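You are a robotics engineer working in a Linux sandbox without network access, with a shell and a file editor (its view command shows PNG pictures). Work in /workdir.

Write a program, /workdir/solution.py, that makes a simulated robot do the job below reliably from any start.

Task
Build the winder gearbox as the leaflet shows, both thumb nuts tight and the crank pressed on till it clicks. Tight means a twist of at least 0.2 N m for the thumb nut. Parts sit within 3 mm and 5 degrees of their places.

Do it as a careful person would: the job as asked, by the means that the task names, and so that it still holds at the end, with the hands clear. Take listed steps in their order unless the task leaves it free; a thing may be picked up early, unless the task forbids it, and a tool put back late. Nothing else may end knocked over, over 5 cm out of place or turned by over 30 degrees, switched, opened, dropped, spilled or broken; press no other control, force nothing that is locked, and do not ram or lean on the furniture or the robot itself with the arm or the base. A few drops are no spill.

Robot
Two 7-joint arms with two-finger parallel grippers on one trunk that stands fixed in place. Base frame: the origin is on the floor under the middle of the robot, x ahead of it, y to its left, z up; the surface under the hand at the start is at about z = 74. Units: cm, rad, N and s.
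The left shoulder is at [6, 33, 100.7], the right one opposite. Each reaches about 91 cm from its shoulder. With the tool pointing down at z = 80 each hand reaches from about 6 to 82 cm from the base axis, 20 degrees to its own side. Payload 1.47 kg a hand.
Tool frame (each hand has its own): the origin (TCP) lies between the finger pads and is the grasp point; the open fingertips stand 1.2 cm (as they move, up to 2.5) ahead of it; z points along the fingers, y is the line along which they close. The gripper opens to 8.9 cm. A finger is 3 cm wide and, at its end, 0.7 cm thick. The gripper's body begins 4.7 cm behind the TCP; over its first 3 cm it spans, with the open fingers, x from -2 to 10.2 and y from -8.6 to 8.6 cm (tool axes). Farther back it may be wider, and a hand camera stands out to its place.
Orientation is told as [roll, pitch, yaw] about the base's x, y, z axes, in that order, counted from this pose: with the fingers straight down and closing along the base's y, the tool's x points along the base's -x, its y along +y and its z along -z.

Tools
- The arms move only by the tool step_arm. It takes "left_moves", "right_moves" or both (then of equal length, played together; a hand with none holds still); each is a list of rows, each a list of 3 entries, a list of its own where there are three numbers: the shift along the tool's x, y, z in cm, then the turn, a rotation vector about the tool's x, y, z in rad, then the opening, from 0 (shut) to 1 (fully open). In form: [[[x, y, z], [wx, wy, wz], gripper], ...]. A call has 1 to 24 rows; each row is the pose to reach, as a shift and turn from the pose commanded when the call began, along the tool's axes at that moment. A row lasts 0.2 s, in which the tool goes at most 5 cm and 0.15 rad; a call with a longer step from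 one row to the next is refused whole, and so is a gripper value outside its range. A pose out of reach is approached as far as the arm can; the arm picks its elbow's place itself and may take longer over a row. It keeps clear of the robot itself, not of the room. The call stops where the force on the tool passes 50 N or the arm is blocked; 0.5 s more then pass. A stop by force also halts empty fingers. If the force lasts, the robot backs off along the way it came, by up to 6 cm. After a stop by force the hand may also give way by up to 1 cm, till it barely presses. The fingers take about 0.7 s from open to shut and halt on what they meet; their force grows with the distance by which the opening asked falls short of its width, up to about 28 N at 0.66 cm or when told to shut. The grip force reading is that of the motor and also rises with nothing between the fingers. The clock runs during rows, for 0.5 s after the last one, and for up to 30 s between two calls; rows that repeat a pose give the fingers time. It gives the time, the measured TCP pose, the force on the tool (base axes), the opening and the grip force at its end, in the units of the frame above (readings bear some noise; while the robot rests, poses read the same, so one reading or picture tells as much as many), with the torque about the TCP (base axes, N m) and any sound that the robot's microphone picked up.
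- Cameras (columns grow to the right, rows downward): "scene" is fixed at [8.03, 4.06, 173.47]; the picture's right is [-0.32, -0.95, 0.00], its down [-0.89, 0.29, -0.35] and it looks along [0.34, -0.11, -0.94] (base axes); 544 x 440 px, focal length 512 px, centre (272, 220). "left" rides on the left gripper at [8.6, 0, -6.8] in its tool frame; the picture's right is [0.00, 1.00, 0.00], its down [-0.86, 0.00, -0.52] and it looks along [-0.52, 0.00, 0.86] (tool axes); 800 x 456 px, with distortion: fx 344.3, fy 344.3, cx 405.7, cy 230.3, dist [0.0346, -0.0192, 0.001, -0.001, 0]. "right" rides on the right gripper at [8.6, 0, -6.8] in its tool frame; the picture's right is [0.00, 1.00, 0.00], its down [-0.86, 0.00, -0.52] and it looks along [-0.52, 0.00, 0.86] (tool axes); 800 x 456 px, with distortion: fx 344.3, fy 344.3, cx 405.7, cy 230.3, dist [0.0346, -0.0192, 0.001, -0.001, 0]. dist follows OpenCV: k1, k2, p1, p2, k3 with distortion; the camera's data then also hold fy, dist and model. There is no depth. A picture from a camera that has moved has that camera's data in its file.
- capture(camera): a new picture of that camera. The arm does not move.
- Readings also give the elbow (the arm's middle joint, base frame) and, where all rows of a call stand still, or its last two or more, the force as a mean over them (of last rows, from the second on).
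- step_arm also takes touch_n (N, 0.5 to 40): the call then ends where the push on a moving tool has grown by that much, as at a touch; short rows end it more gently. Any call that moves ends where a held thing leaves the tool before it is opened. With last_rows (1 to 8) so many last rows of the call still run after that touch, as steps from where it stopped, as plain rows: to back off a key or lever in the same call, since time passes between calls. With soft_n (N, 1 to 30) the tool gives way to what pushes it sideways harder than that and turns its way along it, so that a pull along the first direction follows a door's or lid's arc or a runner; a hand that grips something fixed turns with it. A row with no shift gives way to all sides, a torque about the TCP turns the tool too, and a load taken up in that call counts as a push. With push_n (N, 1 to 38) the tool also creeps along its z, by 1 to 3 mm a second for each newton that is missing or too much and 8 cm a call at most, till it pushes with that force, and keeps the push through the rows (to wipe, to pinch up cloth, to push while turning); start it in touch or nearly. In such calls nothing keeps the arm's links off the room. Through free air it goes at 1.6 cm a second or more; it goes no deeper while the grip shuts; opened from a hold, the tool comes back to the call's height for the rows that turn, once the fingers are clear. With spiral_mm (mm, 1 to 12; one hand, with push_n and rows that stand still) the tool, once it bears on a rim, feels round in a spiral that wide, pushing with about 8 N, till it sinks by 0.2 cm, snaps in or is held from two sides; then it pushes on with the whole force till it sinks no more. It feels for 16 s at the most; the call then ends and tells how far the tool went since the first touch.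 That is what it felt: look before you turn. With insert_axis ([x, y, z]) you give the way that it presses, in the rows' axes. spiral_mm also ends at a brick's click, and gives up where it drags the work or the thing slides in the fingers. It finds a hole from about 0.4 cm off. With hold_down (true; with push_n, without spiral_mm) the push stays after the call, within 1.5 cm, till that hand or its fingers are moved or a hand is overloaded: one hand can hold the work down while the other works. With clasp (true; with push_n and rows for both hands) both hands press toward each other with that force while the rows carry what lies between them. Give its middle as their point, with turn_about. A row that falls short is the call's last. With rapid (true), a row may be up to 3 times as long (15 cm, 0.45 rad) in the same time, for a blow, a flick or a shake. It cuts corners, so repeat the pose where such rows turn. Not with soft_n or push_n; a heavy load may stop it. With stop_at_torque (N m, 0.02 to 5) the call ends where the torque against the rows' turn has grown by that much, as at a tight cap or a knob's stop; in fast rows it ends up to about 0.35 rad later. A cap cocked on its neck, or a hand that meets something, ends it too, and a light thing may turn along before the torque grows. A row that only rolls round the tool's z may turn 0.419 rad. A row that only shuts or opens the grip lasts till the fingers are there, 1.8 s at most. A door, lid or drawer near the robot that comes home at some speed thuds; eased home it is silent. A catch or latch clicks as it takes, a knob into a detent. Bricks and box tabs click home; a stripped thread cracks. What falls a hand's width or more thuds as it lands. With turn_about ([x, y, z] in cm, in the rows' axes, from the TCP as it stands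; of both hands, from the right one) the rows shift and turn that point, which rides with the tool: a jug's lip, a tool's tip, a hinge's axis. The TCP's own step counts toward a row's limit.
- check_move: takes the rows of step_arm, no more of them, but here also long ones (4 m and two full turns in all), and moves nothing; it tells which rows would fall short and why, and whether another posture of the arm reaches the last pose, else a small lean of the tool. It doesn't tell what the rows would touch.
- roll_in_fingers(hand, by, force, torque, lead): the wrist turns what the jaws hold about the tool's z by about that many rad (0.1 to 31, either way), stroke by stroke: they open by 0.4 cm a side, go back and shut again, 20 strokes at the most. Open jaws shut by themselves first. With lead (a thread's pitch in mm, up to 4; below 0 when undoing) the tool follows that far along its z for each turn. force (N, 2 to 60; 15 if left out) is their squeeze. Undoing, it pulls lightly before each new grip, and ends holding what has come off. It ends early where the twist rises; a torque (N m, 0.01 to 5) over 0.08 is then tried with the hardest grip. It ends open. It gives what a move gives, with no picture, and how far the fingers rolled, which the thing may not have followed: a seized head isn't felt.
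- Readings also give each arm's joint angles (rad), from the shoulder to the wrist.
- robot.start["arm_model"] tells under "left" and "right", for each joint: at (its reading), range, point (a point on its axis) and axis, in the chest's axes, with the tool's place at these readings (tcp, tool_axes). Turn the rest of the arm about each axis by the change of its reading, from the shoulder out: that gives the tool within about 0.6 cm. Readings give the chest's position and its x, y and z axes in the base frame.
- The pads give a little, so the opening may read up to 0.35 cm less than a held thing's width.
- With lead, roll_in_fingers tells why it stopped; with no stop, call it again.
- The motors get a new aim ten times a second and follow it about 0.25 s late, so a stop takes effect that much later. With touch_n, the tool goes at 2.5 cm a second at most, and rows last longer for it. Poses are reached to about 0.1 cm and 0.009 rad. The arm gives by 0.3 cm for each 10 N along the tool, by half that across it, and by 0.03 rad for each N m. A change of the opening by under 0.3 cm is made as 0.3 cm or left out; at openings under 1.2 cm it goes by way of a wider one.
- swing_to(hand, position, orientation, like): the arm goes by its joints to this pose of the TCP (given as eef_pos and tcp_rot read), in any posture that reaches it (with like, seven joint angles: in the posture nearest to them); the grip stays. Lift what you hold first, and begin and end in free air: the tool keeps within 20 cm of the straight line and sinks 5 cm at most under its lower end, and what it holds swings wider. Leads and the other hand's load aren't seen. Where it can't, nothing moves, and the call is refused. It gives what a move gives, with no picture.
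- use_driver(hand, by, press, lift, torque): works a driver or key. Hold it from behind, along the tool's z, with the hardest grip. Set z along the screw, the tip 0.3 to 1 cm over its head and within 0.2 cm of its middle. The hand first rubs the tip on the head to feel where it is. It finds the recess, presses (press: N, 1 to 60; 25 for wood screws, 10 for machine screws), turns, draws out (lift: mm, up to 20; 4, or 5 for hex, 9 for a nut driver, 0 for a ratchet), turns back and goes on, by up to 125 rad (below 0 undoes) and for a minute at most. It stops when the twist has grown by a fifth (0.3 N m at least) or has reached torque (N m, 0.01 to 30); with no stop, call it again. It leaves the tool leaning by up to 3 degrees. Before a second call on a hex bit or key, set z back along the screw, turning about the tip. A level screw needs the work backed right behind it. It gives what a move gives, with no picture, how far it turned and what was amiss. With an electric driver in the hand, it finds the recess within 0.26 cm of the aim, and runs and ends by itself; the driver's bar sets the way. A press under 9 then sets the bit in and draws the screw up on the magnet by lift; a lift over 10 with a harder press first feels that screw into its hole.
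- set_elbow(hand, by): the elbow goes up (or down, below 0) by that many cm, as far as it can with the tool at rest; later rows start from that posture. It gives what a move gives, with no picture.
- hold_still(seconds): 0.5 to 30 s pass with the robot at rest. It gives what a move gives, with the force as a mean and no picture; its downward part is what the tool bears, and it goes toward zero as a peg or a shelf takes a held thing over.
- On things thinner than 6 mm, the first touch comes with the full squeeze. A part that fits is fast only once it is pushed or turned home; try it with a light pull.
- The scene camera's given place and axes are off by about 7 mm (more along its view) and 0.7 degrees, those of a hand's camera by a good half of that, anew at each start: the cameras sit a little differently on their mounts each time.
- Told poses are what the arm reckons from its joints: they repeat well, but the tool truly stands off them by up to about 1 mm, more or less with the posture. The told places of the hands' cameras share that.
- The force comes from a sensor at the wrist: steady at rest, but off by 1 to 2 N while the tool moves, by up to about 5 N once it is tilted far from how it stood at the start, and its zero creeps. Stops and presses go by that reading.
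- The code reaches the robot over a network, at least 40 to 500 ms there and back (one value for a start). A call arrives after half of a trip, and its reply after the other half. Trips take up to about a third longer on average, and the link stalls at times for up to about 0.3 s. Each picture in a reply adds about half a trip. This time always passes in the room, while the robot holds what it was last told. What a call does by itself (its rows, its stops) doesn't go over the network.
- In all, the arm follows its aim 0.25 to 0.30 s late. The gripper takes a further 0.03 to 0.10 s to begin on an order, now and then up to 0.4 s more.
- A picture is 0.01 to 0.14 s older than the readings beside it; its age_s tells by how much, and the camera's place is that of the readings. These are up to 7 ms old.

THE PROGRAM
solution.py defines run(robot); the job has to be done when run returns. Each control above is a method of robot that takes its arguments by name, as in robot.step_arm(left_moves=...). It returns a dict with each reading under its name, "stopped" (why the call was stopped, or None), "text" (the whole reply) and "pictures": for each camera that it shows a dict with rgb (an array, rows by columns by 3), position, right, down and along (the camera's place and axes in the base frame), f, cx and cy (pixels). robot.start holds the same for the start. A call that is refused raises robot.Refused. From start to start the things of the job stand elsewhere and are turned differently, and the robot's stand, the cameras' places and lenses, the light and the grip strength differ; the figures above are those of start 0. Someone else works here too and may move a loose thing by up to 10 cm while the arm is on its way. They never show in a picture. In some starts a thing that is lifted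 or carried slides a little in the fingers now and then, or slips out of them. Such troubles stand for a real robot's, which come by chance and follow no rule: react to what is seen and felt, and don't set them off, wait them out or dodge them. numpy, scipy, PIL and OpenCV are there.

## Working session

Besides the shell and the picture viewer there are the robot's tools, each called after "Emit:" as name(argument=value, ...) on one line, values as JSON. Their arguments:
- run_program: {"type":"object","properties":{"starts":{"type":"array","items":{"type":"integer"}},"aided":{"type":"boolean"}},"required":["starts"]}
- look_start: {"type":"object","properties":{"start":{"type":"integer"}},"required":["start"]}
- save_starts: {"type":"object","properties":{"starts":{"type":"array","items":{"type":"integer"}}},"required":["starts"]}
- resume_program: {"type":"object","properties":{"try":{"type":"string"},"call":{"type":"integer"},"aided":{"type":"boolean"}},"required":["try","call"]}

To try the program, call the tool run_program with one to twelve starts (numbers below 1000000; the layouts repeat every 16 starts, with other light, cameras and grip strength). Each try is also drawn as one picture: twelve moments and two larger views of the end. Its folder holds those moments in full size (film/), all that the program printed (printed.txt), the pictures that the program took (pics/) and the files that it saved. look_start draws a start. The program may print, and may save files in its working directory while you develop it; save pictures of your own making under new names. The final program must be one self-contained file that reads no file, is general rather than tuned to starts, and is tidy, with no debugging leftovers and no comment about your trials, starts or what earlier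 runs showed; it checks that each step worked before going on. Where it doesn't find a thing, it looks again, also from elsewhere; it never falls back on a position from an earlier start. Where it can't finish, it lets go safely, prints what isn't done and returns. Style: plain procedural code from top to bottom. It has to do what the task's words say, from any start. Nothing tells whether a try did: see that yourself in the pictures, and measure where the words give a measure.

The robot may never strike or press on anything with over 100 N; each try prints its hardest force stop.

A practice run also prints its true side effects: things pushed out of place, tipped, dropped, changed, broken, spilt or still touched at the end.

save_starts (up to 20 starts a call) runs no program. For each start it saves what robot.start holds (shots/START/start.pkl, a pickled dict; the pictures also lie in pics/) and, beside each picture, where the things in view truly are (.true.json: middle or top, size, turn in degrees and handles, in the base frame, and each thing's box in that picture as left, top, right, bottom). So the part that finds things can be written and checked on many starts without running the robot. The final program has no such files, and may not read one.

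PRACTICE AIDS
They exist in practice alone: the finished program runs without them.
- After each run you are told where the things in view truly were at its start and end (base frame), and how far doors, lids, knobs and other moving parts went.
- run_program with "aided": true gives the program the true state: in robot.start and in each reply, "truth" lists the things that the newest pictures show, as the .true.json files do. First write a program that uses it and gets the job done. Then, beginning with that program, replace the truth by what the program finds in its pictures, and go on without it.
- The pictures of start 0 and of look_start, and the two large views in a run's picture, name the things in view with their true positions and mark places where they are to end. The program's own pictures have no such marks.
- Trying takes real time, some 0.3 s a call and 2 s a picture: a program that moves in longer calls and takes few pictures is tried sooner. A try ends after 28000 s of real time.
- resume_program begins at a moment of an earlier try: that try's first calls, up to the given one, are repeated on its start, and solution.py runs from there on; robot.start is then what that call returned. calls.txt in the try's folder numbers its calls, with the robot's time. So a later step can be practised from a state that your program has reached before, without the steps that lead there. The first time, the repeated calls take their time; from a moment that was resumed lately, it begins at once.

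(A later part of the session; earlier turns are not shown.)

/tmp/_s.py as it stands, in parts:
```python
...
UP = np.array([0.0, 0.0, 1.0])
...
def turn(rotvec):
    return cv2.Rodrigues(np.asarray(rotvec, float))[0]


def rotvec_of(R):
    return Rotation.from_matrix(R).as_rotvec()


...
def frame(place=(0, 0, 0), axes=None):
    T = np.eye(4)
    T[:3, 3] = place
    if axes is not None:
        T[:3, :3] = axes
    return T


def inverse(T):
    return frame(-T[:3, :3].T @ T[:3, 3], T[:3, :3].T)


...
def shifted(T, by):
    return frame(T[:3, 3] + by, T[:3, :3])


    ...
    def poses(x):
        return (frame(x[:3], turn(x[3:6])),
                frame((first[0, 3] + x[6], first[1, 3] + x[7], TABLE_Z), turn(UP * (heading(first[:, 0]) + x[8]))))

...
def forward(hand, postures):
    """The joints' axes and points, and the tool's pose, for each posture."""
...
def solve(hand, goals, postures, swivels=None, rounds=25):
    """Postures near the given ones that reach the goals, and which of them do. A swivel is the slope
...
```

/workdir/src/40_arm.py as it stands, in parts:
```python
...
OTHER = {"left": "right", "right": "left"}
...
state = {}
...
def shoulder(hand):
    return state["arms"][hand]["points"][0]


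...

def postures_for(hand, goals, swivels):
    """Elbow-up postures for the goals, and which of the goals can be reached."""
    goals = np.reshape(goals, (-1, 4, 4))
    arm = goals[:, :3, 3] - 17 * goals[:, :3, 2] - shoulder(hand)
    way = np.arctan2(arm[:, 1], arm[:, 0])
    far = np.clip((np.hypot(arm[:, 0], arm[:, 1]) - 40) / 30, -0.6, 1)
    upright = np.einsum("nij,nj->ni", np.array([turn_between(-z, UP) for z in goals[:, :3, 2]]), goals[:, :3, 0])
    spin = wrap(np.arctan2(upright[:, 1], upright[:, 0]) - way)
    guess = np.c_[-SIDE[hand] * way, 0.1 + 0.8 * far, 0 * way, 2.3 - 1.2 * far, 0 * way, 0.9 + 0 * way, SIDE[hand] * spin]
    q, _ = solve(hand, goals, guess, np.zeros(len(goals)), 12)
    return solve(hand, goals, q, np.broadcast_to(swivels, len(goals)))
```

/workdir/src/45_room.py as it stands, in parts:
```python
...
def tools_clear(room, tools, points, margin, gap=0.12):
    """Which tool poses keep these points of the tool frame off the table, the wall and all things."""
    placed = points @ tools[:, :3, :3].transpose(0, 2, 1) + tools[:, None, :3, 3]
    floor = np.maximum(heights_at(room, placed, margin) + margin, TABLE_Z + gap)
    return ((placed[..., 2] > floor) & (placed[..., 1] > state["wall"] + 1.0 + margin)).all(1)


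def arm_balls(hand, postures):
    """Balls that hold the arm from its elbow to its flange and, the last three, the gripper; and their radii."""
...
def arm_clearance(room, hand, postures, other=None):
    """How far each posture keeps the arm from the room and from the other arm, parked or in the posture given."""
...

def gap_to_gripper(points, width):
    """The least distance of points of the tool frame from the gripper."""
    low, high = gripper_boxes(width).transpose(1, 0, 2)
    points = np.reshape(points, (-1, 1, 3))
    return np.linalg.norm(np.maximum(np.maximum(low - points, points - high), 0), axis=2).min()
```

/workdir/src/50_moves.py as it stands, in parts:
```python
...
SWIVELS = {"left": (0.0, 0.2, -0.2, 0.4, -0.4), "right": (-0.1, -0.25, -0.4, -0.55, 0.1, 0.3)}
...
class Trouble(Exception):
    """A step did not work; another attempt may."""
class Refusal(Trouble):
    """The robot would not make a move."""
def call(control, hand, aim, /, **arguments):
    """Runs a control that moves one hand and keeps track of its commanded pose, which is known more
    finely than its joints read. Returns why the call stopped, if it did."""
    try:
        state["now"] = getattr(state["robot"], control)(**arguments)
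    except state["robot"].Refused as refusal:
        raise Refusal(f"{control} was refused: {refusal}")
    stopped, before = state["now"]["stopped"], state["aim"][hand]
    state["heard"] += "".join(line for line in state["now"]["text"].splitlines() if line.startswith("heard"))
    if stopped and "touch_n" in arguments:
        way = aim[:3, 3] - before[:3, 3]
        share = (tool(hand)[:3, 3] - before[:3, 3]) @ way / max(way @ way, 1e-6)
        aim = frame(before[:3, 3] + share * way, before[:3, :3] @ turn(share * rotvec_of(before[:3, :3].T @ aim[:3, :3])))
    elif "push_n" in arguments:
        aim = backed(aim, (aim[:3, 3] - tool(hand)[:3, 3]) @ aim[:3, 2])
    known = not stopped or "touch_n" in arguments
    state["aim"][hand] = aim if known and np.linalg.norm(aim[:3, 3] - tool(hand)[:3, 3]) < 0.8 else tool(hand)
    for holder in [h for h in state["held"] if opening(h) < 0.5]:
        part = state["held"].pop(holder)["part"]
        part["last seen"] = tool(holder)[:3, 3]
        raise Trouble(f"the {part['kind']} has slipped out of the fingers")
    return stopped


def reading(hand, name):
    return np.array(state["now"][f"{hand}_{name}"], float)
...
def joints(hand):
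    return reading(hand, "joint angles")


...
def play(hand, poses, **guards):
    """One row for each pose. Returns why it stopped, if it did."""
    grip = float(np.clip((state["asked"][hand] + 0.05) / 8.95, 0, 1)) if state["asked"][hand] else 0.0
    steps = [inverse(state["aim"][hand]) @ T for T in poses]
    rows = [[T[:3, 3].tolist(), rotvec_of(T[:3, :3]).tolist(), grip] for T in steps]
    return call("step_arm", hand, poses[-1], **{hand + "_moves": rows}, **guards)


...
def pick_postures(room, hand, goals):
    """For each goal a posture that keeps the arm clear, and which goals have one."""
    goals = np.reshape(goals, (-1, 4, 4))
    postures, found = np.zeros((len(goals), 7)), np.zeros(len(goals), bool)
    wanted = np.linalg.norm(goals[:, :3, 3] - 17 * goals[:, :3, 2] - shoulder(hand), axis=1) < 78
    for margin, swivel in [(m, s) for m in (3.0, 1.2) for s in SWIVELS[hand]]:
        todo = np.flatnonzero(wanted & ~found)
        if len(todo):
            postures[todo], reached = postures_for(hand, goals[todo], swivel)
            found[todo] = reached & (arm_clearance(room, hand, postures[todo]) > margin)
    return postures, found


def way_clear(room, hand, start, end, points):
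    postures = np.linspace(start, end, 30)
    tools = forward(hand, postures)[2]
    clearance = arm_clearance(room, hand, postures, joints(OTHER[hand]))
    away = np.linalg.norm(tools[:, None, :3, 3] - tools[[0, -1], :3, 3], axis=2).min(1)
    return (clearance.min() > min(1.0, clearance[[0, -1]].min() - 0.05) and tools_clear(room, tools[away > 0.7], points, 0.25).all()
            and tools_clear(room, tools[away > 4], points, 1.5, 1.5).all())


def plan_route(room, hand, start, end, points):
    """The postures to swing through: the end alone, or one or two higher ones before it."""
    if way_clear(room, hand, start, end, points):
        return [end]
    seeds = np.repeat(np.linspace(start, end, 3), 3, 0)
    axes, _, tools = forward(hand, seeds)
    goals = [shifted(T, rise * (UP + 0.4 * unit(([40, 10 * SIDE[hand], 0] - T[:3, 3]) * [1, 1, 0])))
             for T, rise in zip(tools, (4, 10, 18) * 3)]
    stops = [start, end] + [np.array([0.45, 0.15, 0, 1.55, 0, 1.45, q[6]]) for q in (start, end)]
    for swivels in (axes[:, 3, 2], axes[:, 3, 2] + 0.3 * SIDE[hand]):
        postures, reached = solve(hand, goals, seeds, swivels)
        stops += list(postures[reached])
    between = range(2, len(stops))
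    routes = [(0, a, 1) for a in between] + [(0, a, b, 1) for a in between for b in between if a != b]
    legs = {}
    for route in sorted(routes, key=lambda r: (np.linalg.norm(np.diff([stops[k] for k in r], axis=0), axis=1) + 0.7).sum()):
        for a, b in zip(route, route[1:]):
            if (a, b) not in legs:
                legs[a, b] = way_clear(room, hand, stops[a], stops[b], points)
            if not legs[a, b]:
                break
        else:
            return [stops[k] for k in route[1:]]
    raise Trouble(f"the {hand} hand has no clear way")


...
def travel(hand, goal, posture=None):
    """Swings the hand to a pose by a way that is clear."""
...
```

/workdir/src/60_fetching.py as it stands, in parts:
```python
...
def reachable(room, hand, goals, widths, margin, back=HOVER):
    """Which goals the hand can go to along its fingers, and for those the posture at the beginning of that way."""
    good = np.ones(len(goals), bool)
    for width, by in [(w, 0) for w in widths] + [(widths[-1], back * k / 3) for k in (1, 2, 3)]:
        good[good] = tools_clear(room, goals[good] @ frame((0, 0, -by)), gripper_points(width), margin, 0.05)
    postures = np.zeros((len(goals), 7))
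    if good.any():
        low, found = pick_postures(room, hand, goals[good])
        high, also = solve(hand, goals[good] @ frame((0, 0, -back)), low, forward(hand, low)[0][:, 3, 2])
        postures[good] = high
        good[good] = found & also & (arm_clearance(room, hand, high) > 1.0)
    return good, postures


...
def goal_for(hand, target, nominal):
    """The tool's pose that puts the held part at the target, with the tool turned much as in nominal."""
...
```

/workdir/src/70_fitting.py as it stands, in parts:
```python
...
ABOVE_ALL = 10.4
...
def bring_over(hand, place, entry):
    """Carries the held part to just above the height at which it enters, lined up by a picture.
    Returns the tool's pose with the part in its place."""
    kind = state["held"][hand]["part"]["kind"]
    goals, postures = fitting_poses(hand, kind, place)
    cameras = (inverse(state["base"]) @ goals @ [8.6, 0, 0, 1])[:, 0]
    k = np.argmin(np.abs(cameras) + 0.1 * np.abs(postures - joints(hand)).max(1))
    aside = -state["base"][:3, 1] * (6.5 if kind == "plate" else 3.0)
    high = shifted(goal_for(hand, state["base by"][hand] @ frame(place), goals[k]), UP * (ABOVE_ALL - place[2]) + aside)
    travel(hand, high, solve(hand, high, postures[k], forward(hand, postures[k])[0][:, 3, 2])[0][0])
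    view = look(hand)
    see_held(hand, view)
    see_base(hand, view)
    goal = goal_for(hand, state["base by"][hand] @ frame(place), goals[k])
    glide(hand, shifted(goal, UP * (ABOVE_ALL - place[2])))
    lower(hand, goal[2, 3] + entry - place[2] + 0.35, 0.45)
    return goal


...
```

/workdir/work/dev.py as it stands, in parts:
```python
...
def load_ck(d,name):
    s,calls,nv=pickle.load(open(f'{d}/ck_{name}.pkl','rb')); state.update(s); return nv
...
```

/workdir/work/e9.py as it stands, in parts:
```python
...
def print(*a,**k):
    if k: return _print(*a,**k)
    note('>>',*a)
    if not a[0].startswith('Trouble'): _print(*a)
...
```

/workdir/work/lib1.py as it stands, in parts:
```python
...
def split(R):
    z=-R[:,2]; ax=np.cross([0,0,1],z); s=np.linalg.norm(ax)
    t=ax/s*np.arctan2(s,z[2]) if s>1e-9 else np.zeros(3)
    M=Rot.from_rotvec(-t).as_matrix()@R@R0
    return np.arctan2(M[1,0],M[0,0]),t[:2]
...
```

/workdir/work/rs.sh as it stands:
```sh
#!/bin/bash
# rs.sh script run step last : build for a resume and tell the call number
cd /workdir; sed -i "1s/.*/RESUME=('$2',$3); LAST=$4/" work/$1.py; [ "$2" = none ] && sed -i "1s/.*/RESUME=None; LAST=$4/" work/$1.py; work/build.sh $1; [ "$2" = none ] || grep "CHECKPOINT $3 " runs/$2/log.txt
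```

```bash
cd /workdir; cat > work/t_elbow.py <<'E'
exec(open('/workdir/work/dev.py').read())
import re
load_ck('/workdir/runs/022_start3','13')
def parse(f):
    out=[]
    for l in open(f):
        m=re.match(r'\s*#(\d+) \d+s (\w+) (\w) (\[.*?\]) (\[.*?\]).* q \[(.*)\]',l)
        if m: out.append((int(m[1]),m[2],{'r':'right','l':'left'}[m[3]],np.array(m[6].split(),float),l))
    return out
def follow(h,q,goal,n=6):
    T0=forward(h,q)[2][0]; way=inverse(T0)@goal
    for k in range(1,n+1):
        q=solve(h,T0@frame(way[:3,3]*k/n,turn(rotvec_of(way[:3,:3])*k/n)),q,None,4)[0][0]
    return q
import sys
for f in sys.argv[1:]:
  L=parse(f); last={}; errs=[]
  for n,k,h,q,l in L:
    if k=='step' and h in last and np.abs(q-last[h]).max()>0.05:
        p=follow(h,last[h],forward(h,q)[2][0])
        sw=lambda q: forward(h,q)[0][0,3,2]
        e=np.linalg.norm(forward(h,p)[1][0,3]-forward(h,q)[1][0,3]); errs.append(e)
        if e>0.6 or len(L)<50: print(n,h,'sw from %.2f to %.2f pred %.2f'%(sw(last[h]),sw(q),sw(p)),'elbow err %.1f'%e,q)
    last[h]=q
  print(f,len(errs),np.percentile(errs,[50,90,99]))
E
python3 work/t_elbow.py runs/023_start3/log.txt; grep -c ' q \[' runs/022_start3/log.txt
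```

```text
431 right sw from -0.24 to -0.20 pred -0.21 elbow err 0.1 [-0.908 -0.271  0.867  2.381  0.251  0.958  1.302]
432 right sw from -0.20 to -0.15 pred -0.15 elbow err 0.1 [-0.925 -0.188  0.908  2.433  0.201  0.838  1.347]
433 right sw from -0.15 to -0.06 pred -0.06 elbow err 0.0 [-0.953 -0.07   0.946  2.475  0.087  0.712  1.435]
438 right sw from -0.52 to -0.51 pred -0.52 elbow err 0.3 [-1.337 -0.572  1.218  2.354  0.607  1.089  1.025]
439 right sw from -0.51 to -0.50 pred -0.49 elbow err 0.2 [-1.401 -0.539  1.333  2.405  0.641  0.981  1.016]
440 right sw from -0.50 to -0.47 pred -0.47 elbow err 0.2 [-1.51  -0.49   1.489  2.442  0.661  0.862  1.012]
445 right sw from -0.23 to -0.18 pred -0.19 elbow err 0.0 [-0.757 -0.216  1.038  2.311  0.234  0.956  1.646]
446 right sw from -0.18 to -0.09 pred -0.10 elbow err 0.0 [-0.794 -0.105  1.101  2.363  0.131  0.833  1.726]
447 right sw from -0.09 to 0.05 pred 0.05 elbow err 0.0 [-0.806  0.051  1.121  2.403 -0.065  0.719  1.874]
452 right sw from -0.38 to -0.39 pred -0.40 elbow err 0.1 [ 0.878  0.48  -1.026  1.819  0.456  1.105  1.203]
453 right sw from -0.39 to -0.42 pred -0.42 elbow err 0.1 [ 0.846  0.525 -0.977  1.862  0.504  1.028  1.173]
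454 right sw from -0.42 to -0.43 pred -0.44 elbow err 0.1 [ 0.81   0.576 -0.925  1.892  0.557  0.958  1.14 ]
459 right sw from -0.39 to -0.38 pred -0.38 elbow err 0.1 [-0.572 -0.578  0.764  2.581  0.456  1.049  1.379]
460 right sw from -0.38 to -0.36 pred -0.36 elbow err 0.1 [-0.585 -0.506  0.822  2.641  0.468  0.918  1.388]
461 right sw from -0.36 to -0.31 pred -0.31 elbow err 0.1 [-0.614 -0.407  0.894  2.686  0.461  0.775  1.41 ]
runs/023_start3/log.txt 15 [0.079 0.201 0.249]
119
```

```bash
cd /workdir; for s in 1 5; do echo == $s; grep -nE -B7 -A2 "slipped" runs/022_start$s/log.txt | cut -c1-200 | grep -v "fit " ; done | head -80; grep -E "^>>" runs/022_start[15]/log.txt | cut -c1-150 | uniq -c
```

```text
== 1
259-   at [64.935 17.437 74.081] [-0.  0.  1.] 0.092
260-  #173 339s step l [64.98, 17.41, 85.0] [0.0, 0.002, -1.742] F [-0.1, -0.3, 0.1] Mz 0.01 w 2.28   
261-  #174 343s step l [64.98, 17.39, 81.5] [0.0, 0.002, -1.742] F [0.0, -0.1, -0.1] Mz 0.01 w 2.28 {'touch_n': 3.5}  
262-  #175 345s step l [64.97, 17.39, 81.5] [-0.002, 0.002, -1.742] F [0.0, -0.2, -0.2] Mz 0.01 w 0.97   
263-  #176 347s step l [64.95, 17.44, 89.97] [-0.002, 0.002, -1.742] F [-0.2, -0.3, -0.5] Mz 0.01 w 0.97   
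264-FIT crank gear [-3.63  0.    1.4 ] left
265-  #177 349s swin l [62.64, 6.7, 90.74] [0.002, -0.004, -2.892] F [-1.4, -2.0, -0.6] Mz -0.01 w 0.0  stopped (left hand): the held thing left the tool  q [ 0.422  0.581  0.016  1.412 -0.005  1.152 
266:>> Trouble: the crank gear has slipped out of the fingers.
267-SEARCH ['crank gear']
268-  #178 352s swin l [62.67, 6.68, 94.04] [-0.002, 0.001, 1.573] F [0.0, -0.2, -0.1] Mz 0.01 w 0.0    q [ 0.417  0.557  0.024  1.353 -0.012  1.229 -1.127]
--
489-   held now [-0.079  0.004  2.51 ] [ 0.002  0.    -1.   ] -3.14
490-  #322 625s swin l [49.26, -11.94, 94.03] [0.002, 0.003, 1.573] F [-0.4, -1.2, -0.2] Mz -0.01 w 4.41    q [ 0.771  0.555  0.044  1.358 -0.019  1.227 -0.754]
491-  view 71 left
492-  #324 629s swin l [49.3, -12.01, 94.0] [0.004, 0.002, 3.14] F [0.2, -0.8, -0.1] Mz 0.0 w 4.41    q [ 0.792  0.555  0.016  1.358 -0.009  1.225  0.808]
493-  #325 632s swin l [49.27, -11.99, 94.09] [0.0, 0.0, -1.569] F [0.0, -1.0, -0.1] Mz 0.0 w 4.41    q [ 0.817  0.555 -0.017  1.354  0.009  1.232  2.372]
494-  view 72 left
495-  #327 634s swin l [49.29, -11.98, 100.08] [0.002, -0.002, -1.571] F [0.0, -0.9, 0.6] Mz 0.0 w 0.0  stopped (left hand): the held thing left the tool heard: thud q [ 0.817  0.545 -0.019  1.201  0.
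496:>> Trouble: the plate has slipped out of the fingers.
497-SEARCH ['plate']
498-  #328 637s swin l [32.97, 40.0, 104.07] [0.0, -0.002, -1.573] F [0.1, -1.1, 0.7] Mz 0.0 w 0.0    q [-0.267 -0.696  0.009  2.428  0.007  1.412  1.307]
--
556-   at [40.886 24.041 74.   ] [-0.  0.  1.] 2.621
557-  #371 706s step l [40.89, 24.0, 77.85] [0.005, -0.002, 2.618] F [0.1, -0.9, 0.3] Mz 0.01 w 5.72   
558-  #372 708s step l [40.9, 24.01, 76.6] [0.005, -0.002, 2.618] F [0.1, -0.8, 0.2] Mz 0.0 w 5.72 {'touch_n': 3.5}  
559-  #373 710s step l [40.92, 24.01, 76.61] [0.003, 0.0, 2.618] F [-1.2, -0.4, 7.3] Mz 0.09 w 4.41   
560-  #374 712s step l [40.92, 24.05, 85.11] [0.003, -0.002, 2.618] F [0.2, -0.8, -0.5] Mz 0.0 w 4.41   
561-FIT plate [0. 0. 6.] left
562-  #375 714s swin l [50.07, 11.4, 87.91] [0.01, -0.002, 2.211] F [1.8, -1.7, 0.3] Mz 0.0 w 0.0  stopped (left hand): the held thing left the tool heard: thud q [ 0.401  0.171  0.052  2.096 -0.002  
563:>> Trouble: the plate has slipped out of the fingers.
564-SEARCH ['plate']
565-  #376 716s swin l [50.09, 11.37, 94.08] [0.0, -0.002, 1.571] F [0.1, -0.7, 0.3] Mz 0.0 w 0.0    q [ 0.36   0.098  0.101  2.002 -0.014  1.044 -1.105]
== 5
471-  view 74 left
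472-  #314 523s swin l [51.33, -7.05, 100.08] [-0.002, -0.002, -3.14] F [-0.7, 0.6, -0.8] Mz -0.02 w 4.41   stops so far: 1 q [ 0.696  0.466  0.037  1.319 -0.016  1.358  0.735]
473-  #315 525s swin l [51.3, -7.07, 100.0] [-0.002, 0.002, 1.572] F [-0.5, 0.6, -1.3] Mz -0.02 w 4.41   stops so far: 1 q [ 0.705  0.461  0.028  1.33  -0.012  1.349 -0.836]
474-  view 75 left
475->> Trouble: the base is not to be seen.
476-PUT DOWN
477-  #317 528s swin l [48.72, 10.11, 99.3] [-0.005, -0.014, 1.37] F [-4.1, 1.6, -2.8] Mz 0.0 w 0.0  stopped (left hand): the held thing left the tool heard: thud | stops so far: 1 q [ 0.492  0.044  0
478:>> Trouble: the plate has slipped out of the fingers.
479-SEARCH ['plate']
480-  #318 530s swin l [48.78, 10.16, 93.99] [0.003, 0.002, 1.571] F [-1.0, 1.0, -0.6] Mz -0.02 w 0.0   stops so far: 1 q [ 0.487  0.079  0.002  2.026  0.003  1.038 -1.084]
      1 runs/022_start1/log.txt:>> Trouble: the crank gear has slipped out of the fingers.
      3 runs/022_start1/log.txt:>> Trouble: the base is not to be seen.
      1 runs/022_start1/log.txt:>> Trouble: the plate has slipped out of the fingers.
      2 runs/022_start1/log.txt:>> Trouble: the plate is not where it was.
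      1 runs/022_start1/log.txt:>> Trouble: the plate has slipped out of the fingers.
      4 runs/022_start1/log.txt:>> Trouble: the plate is not where it was.
      1 runs/022_start1/log.txt:>> Trouble: the base is not to be seen.
      1 runs/022_start1/log.txt:>> Not fitted: plate, bearing, bearing, bearing, thumb nut, thumb nut, crank.
      1 runs/022_start5/log.txt:>> Trouble: the right hand was stopped on its way.
      6 runs/022_start5/log.txt:>> Trouble: the base is not to be seen.
      1 runs/022_start5/log.txt:>> Trouble: the plate has slipped out of the fingers.
      5 runs/022_start5/log.txt:>> Trouble: no plate is to be had.
      1 runs/022_start5/log.txt:>> Not fitted: plate, bearing, bearing, bearing, thumb nut, thumb nut, crank.
```

View /workdir/runs/022_start5/film.png

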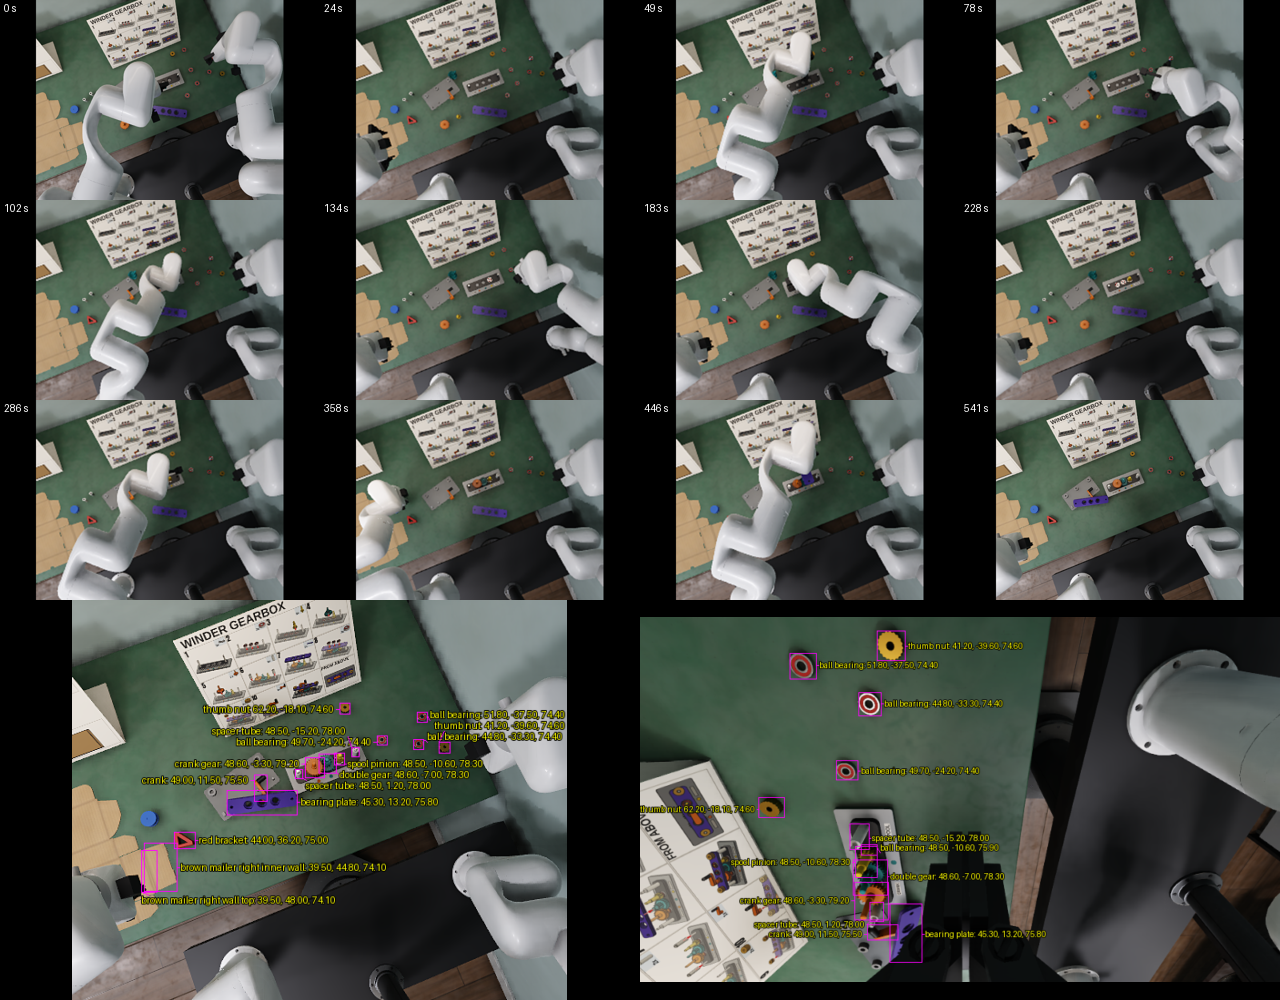

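```bash
cd /workdir; cat runs/0*/log.txt | grep -oE "stopped \([a-z]+ hand\): [^|]*" | sed -E 's/ q \[.*//; s/[0-9.-]+/N/g; s/(left|right) hand/H/' | sort | uniq -c | sort -rn | cut -c1-260 | head -20; grep -E "check_place|   at |fit plate|PICK" runs/022_start1/log.txt | tail -22 | cut -c1-150
```

```text
      2 stopped (H): the held thing left the tool heard: thud
      1 stopped (H): the held thing left the tool heard: thud 
      1 stopped (H): the held thing left the tool 
      1 stopped (H): the arm was blocked the right forearm leant on something, up to N N 
   at [ 47.689 -11.312  74.   ] [ 0. -0.  1.] 1.717
     fit plate 0.7 [-0.13   0.011  2.74 ] [ 0.149 -0.    -0.989] -0.001
     fit plate 0.88 [-0.163  0.011  2.822] [ 0.151 -0.    -0.989] -0.001
PICK plate [41. 24. 74.] [0. 0. 1.] 2.618 left fit 2.6179938779914944 [0. 0. 0.]
   at [40.952 24.004 74.   ] [-0.  0.  1.] 2.621
   at [40.886 24.041 74.   ] [-0.  0.  1.] 2.621
PICK plate [48.818 15.661 74.   ] [-0.  0.  1.] -0.863 left fit -0.8630956971126804 [-0. -0.  0.]
PICK plate [47.535 17.007 74.   ] [ 0. -0.  1.] -0.882 left fit 2.259354584570066 [0. 0. 0.]
PICK plate [49.715 14.345 74.   ] [-0.  0.  1.] -0.88 left put down 2.2617861359799316 [-0.116 -0.096  0.   ]
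PICK plate [48.905 15.508 74.   ] [-0.  0.  1.] 2.266 left put down -0.8754340837490628 [-0.346 -0.288  0.   ]
PICK plate [48.888 15.573 74.   ] [-0.  0.  1.] 2.261 left put down 2.2613133187730883 [-0.463 -0.382  0.   ]
   at [48.792 15.4   74.   ] [-0.  0.  1.] 2.254
   at [48.787 15.408 74.   ] [-0.  0.  1.] 2.255
     fit plate 0.33 [-0.613 -0.1    3.194] [ 0.563 -0.    -0.826] 3.139
     fit plate 0.87 [-0.191  0.036  2.657] [ 0.495  0.    -0.869] -3.134
PICK plate [41. 24. 74.] [0. 0. 1.] 0.524 left fit 0.5235987755982988 [0. 0. 0.]
   at [40.977 23.965 74.   ] [-0. -0.  1.] 0.52
   at [40.982 23.979 74.   ] [-0. -0.  1.] 0.521
     fit plate 0.84 [-0.108  0.001  2.51 ] [-0.001 -0.    -1.   ] 3.142
     fit plate 0.83 [-0.081  0.005  2.485] [-0.001 -0.    -1.   ] 3.141
     fit plate 0.92 [-0.078 -0.007  2.509] [-0.001 -0.    -1.   ] 3.139
     fit plate 0.92 [-0.071 -0.006  2.5  ] [-0.001 -0.    -1.   ] 3.139
```

```bash
cd /workdir; python3 - <<'E'
import re
def sub(f,a,b):
    s=open(f).read(); assert s.count(a)==1,(f,a,s.count(a)); open(f,'w').write(s.replace(a,b))
sub('src/40_arm.py','''def postures_for(hand''','''def follow(hand, postures, goals):
    """The postures in which the arm arrives when its tool goes straight to the goals, its joints moving least."""
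    starts, goals = forward(hand, postures)[2], np.reshape(goals, (-1, 4, 4))
    twists = Rotation.from_matrix(goals[:, :3, :3] @ starts[:, :3, :3].transpose(0, 2, 1)).as_rotvec()
    for share in np.arange(1, 6) / 5:
        between = starts + share * (goals - starts)
        between[:, :3, :3] = Rotation.from_rotvec(share * twists).as_matrix() @ starts[:, :3, :3]
        postures, reached = solve(hand, between, postures, None, 6)
    return postures, reached


def postures_for(hand''')
sub('src/45_room.py','''def gap_to_gripper(''','''def gap_to_wall(hand, postures):
    balls, radii = arm_balls(hand, postures)
    return (balls[..., 1] - radii)[:, :-3].min(1) - state["wall"]


def gap_to_gripper(''')
sub('src/50_moves.py','''    grip = float(np.clip(''','''    now, then = gap_to_wall(hand, [joints(hand), follow(hand, joints(hand), poses[-1])[0][0]])
    if then < min(0.3, now - 0.2):
        raise Refusal(f"the {hand} arm would touch the wall")
    grip = float(np.clip(''')
sub('src/50_moves.py','''    return stopped


def reading''','''    if stopped and "blocked" in stopped:
        raise Trouble(f"the {hand} arm was blocked")
    return stopped


def reading''')
sub('src/50_moves.py','''    postures, found = np.zeros((len(goals), 7)), np.zeros(len(goals), bool)
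    wanted = np.linalg.norm(goals[:, :3, 3] - 17 * goals[:, :3, 2] - shoulder(hand), axis=1) < 78
    for margin, swivel in [(m, s) for m in (3.0, 1.2) for s in SWIVELS[hand]]:
        todo = np.flatnonzero(wanted & ~found)
        if len(todo):
            postures[todo], reached = postures_for(hand, goals[todo], swivel)
            found[todo] = reached & (arm_clearance(room, hand, postures[todo]) > margin)
    return postures, found


def way_clear(room, hand, start, end, points):
    postures = np.linspace(start, end, 30)
    tools = forward(hand, postures)[2]
    clearance = arm_clearance(room, hand, postures, joints(OTHER[hand]))
    away = np.linalg.norm(tools[:, None, :3, 3] - tools[[0, -1], :3, 3], axis=2).min(1)
    return (clearance.min() > min(1.0, clearance[[0, -1]].min() - 0.05) and tools_clear(room, tools[away > 0.7], points, 0.25).all()
            and tools_clear(room, tools[away > 4], points, 1.5, 1.5).all())
''','''    postures, best = np.zeros((len(goals), 7)), np.full(len(goals), 0.8)
    wanted = np.linalg.norm(goals[:, :3, 3] - 17 * goals[:, :3, 2] - shoulder(hand), axis=1) < 78
    for swivel in SWIVELS[hand]:
        todo = np.flatnonzero(wanted & (best < 4.5))
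        if len(todo):
            others, reached = postures_for(hand, goals[todo], swivel)
            clearance = arm_clearance(room, hand, others)
            better = reached & (clearance > best[todo] + 0.5)
            postures[todo[better]], best[todo[better]] = others[better], clearance[better]
    return postures, best > 1.0


def way_clear(room, hand, start, end, points, clearance):
    postures = np.linspace(start, end, 30)
    tools = forward(hand, postures)[2]
    away = np.linalg.norm(tools[:, None, :3, 3] - tools[[0, -1], :3, 3], axis=2).min(1)
    return (arm_clearance(room, hand, postures, joints(OTHER[hand])).min() > clearance
            and tools_clear(room, tools[away > 0.7], points, 0.25).all()
            and tools_clear(room, tools[away > 4], points, 1.5, 1.5).all())
''')
sub('src/50_moves.py','''    if way_clear(room, hand, start, end, points):
        return [end]''','''    clearance = min(1.0, arm_clearance(room, hand, [start, end], joints(OTHER[hand])).min() - 0.05)
    if way_clear(room, hand, start, end, points, clearance):
        return [end]''')
sub('src/50_moves.py','way_clear(room, hand, stops[a], stops[b], points)','way_clear(room, hand, stops[a], stops[b], points, clearance)')
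sub('src/60_fetching.py','''        high, also = solve(hand, goals[good] @ frame((0, 0, -back)), low, forward(hand, low)[0][:, 3, 2])
        postures[good] = high
        good[good] = found & also & (arm_clearance(room, hand, high) > 1.0)
''','''        good[good], low = found, low[found]
    if good.any():
        postures[good], reached = follow(hand, low, goals[good] @ frame((0, 0, -back)))
        good[good] = reached & (arm_clearance(room, hand, postures[good]) > 1.0)
''')
sub('src/70_fitting.py','''(6.5 if kind == "plate" else 3.0)
    high = shifted(goal_for(hand, state["base by"][hand] @ frame(place), goals[k]), UP * (ABOVE_ALL - place[2]) + aside)
    travel(hand, high, solve(hand, high, postures[k], forward(hand, postures[k])[0][:, 3, 2])[0][0])
''','''(10.5 if kind == "plate" else 7.0)
    above = shifted(goal_for(hand, state["base by"][hand] @ frame(place), goals[k]), UP * (ABOVE_ALL - place[2]))
    beside = shifted(above, aside)
    travel(hand, beside, follow(hand, follow(hand, postures[k], above)[0], beside)[0][0])
''')
E
work/rs.sh e9 none 0 15; grep -n "solve(" src/*.py | head -20
```

```text
src/30_views.py:232:            step = -np.linalg.solve(J.T @ (J * weight[:, None]) + np.diag(doubt ** -2),
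src/40_arm.py:42:def solve(hand, goals, postures, swivels=None, rounds=25):
src/40_arm.py:57:        step = (J @ np.linalg.solve(J.transpose(0, 2, 1) @ J + 1e-3 * np.eye(J.shape[2]), miss[:, :, None]))[:, :, 0]
src/40_arm.py:72:        postures, reached = solve(hand, between, postures, None, 6)
src/40_arm.py:85:    q, _ = solve(hand, goals, guess, np.zeros(len(goals)), 12)
src/40_arm.py:86:    return solve(hand, goals, q, np.broadcast_to(swivels, len(goals)))
src/50_moves.py:132:        postures, reached = solve(hand, goals, seeds, swivels)
```

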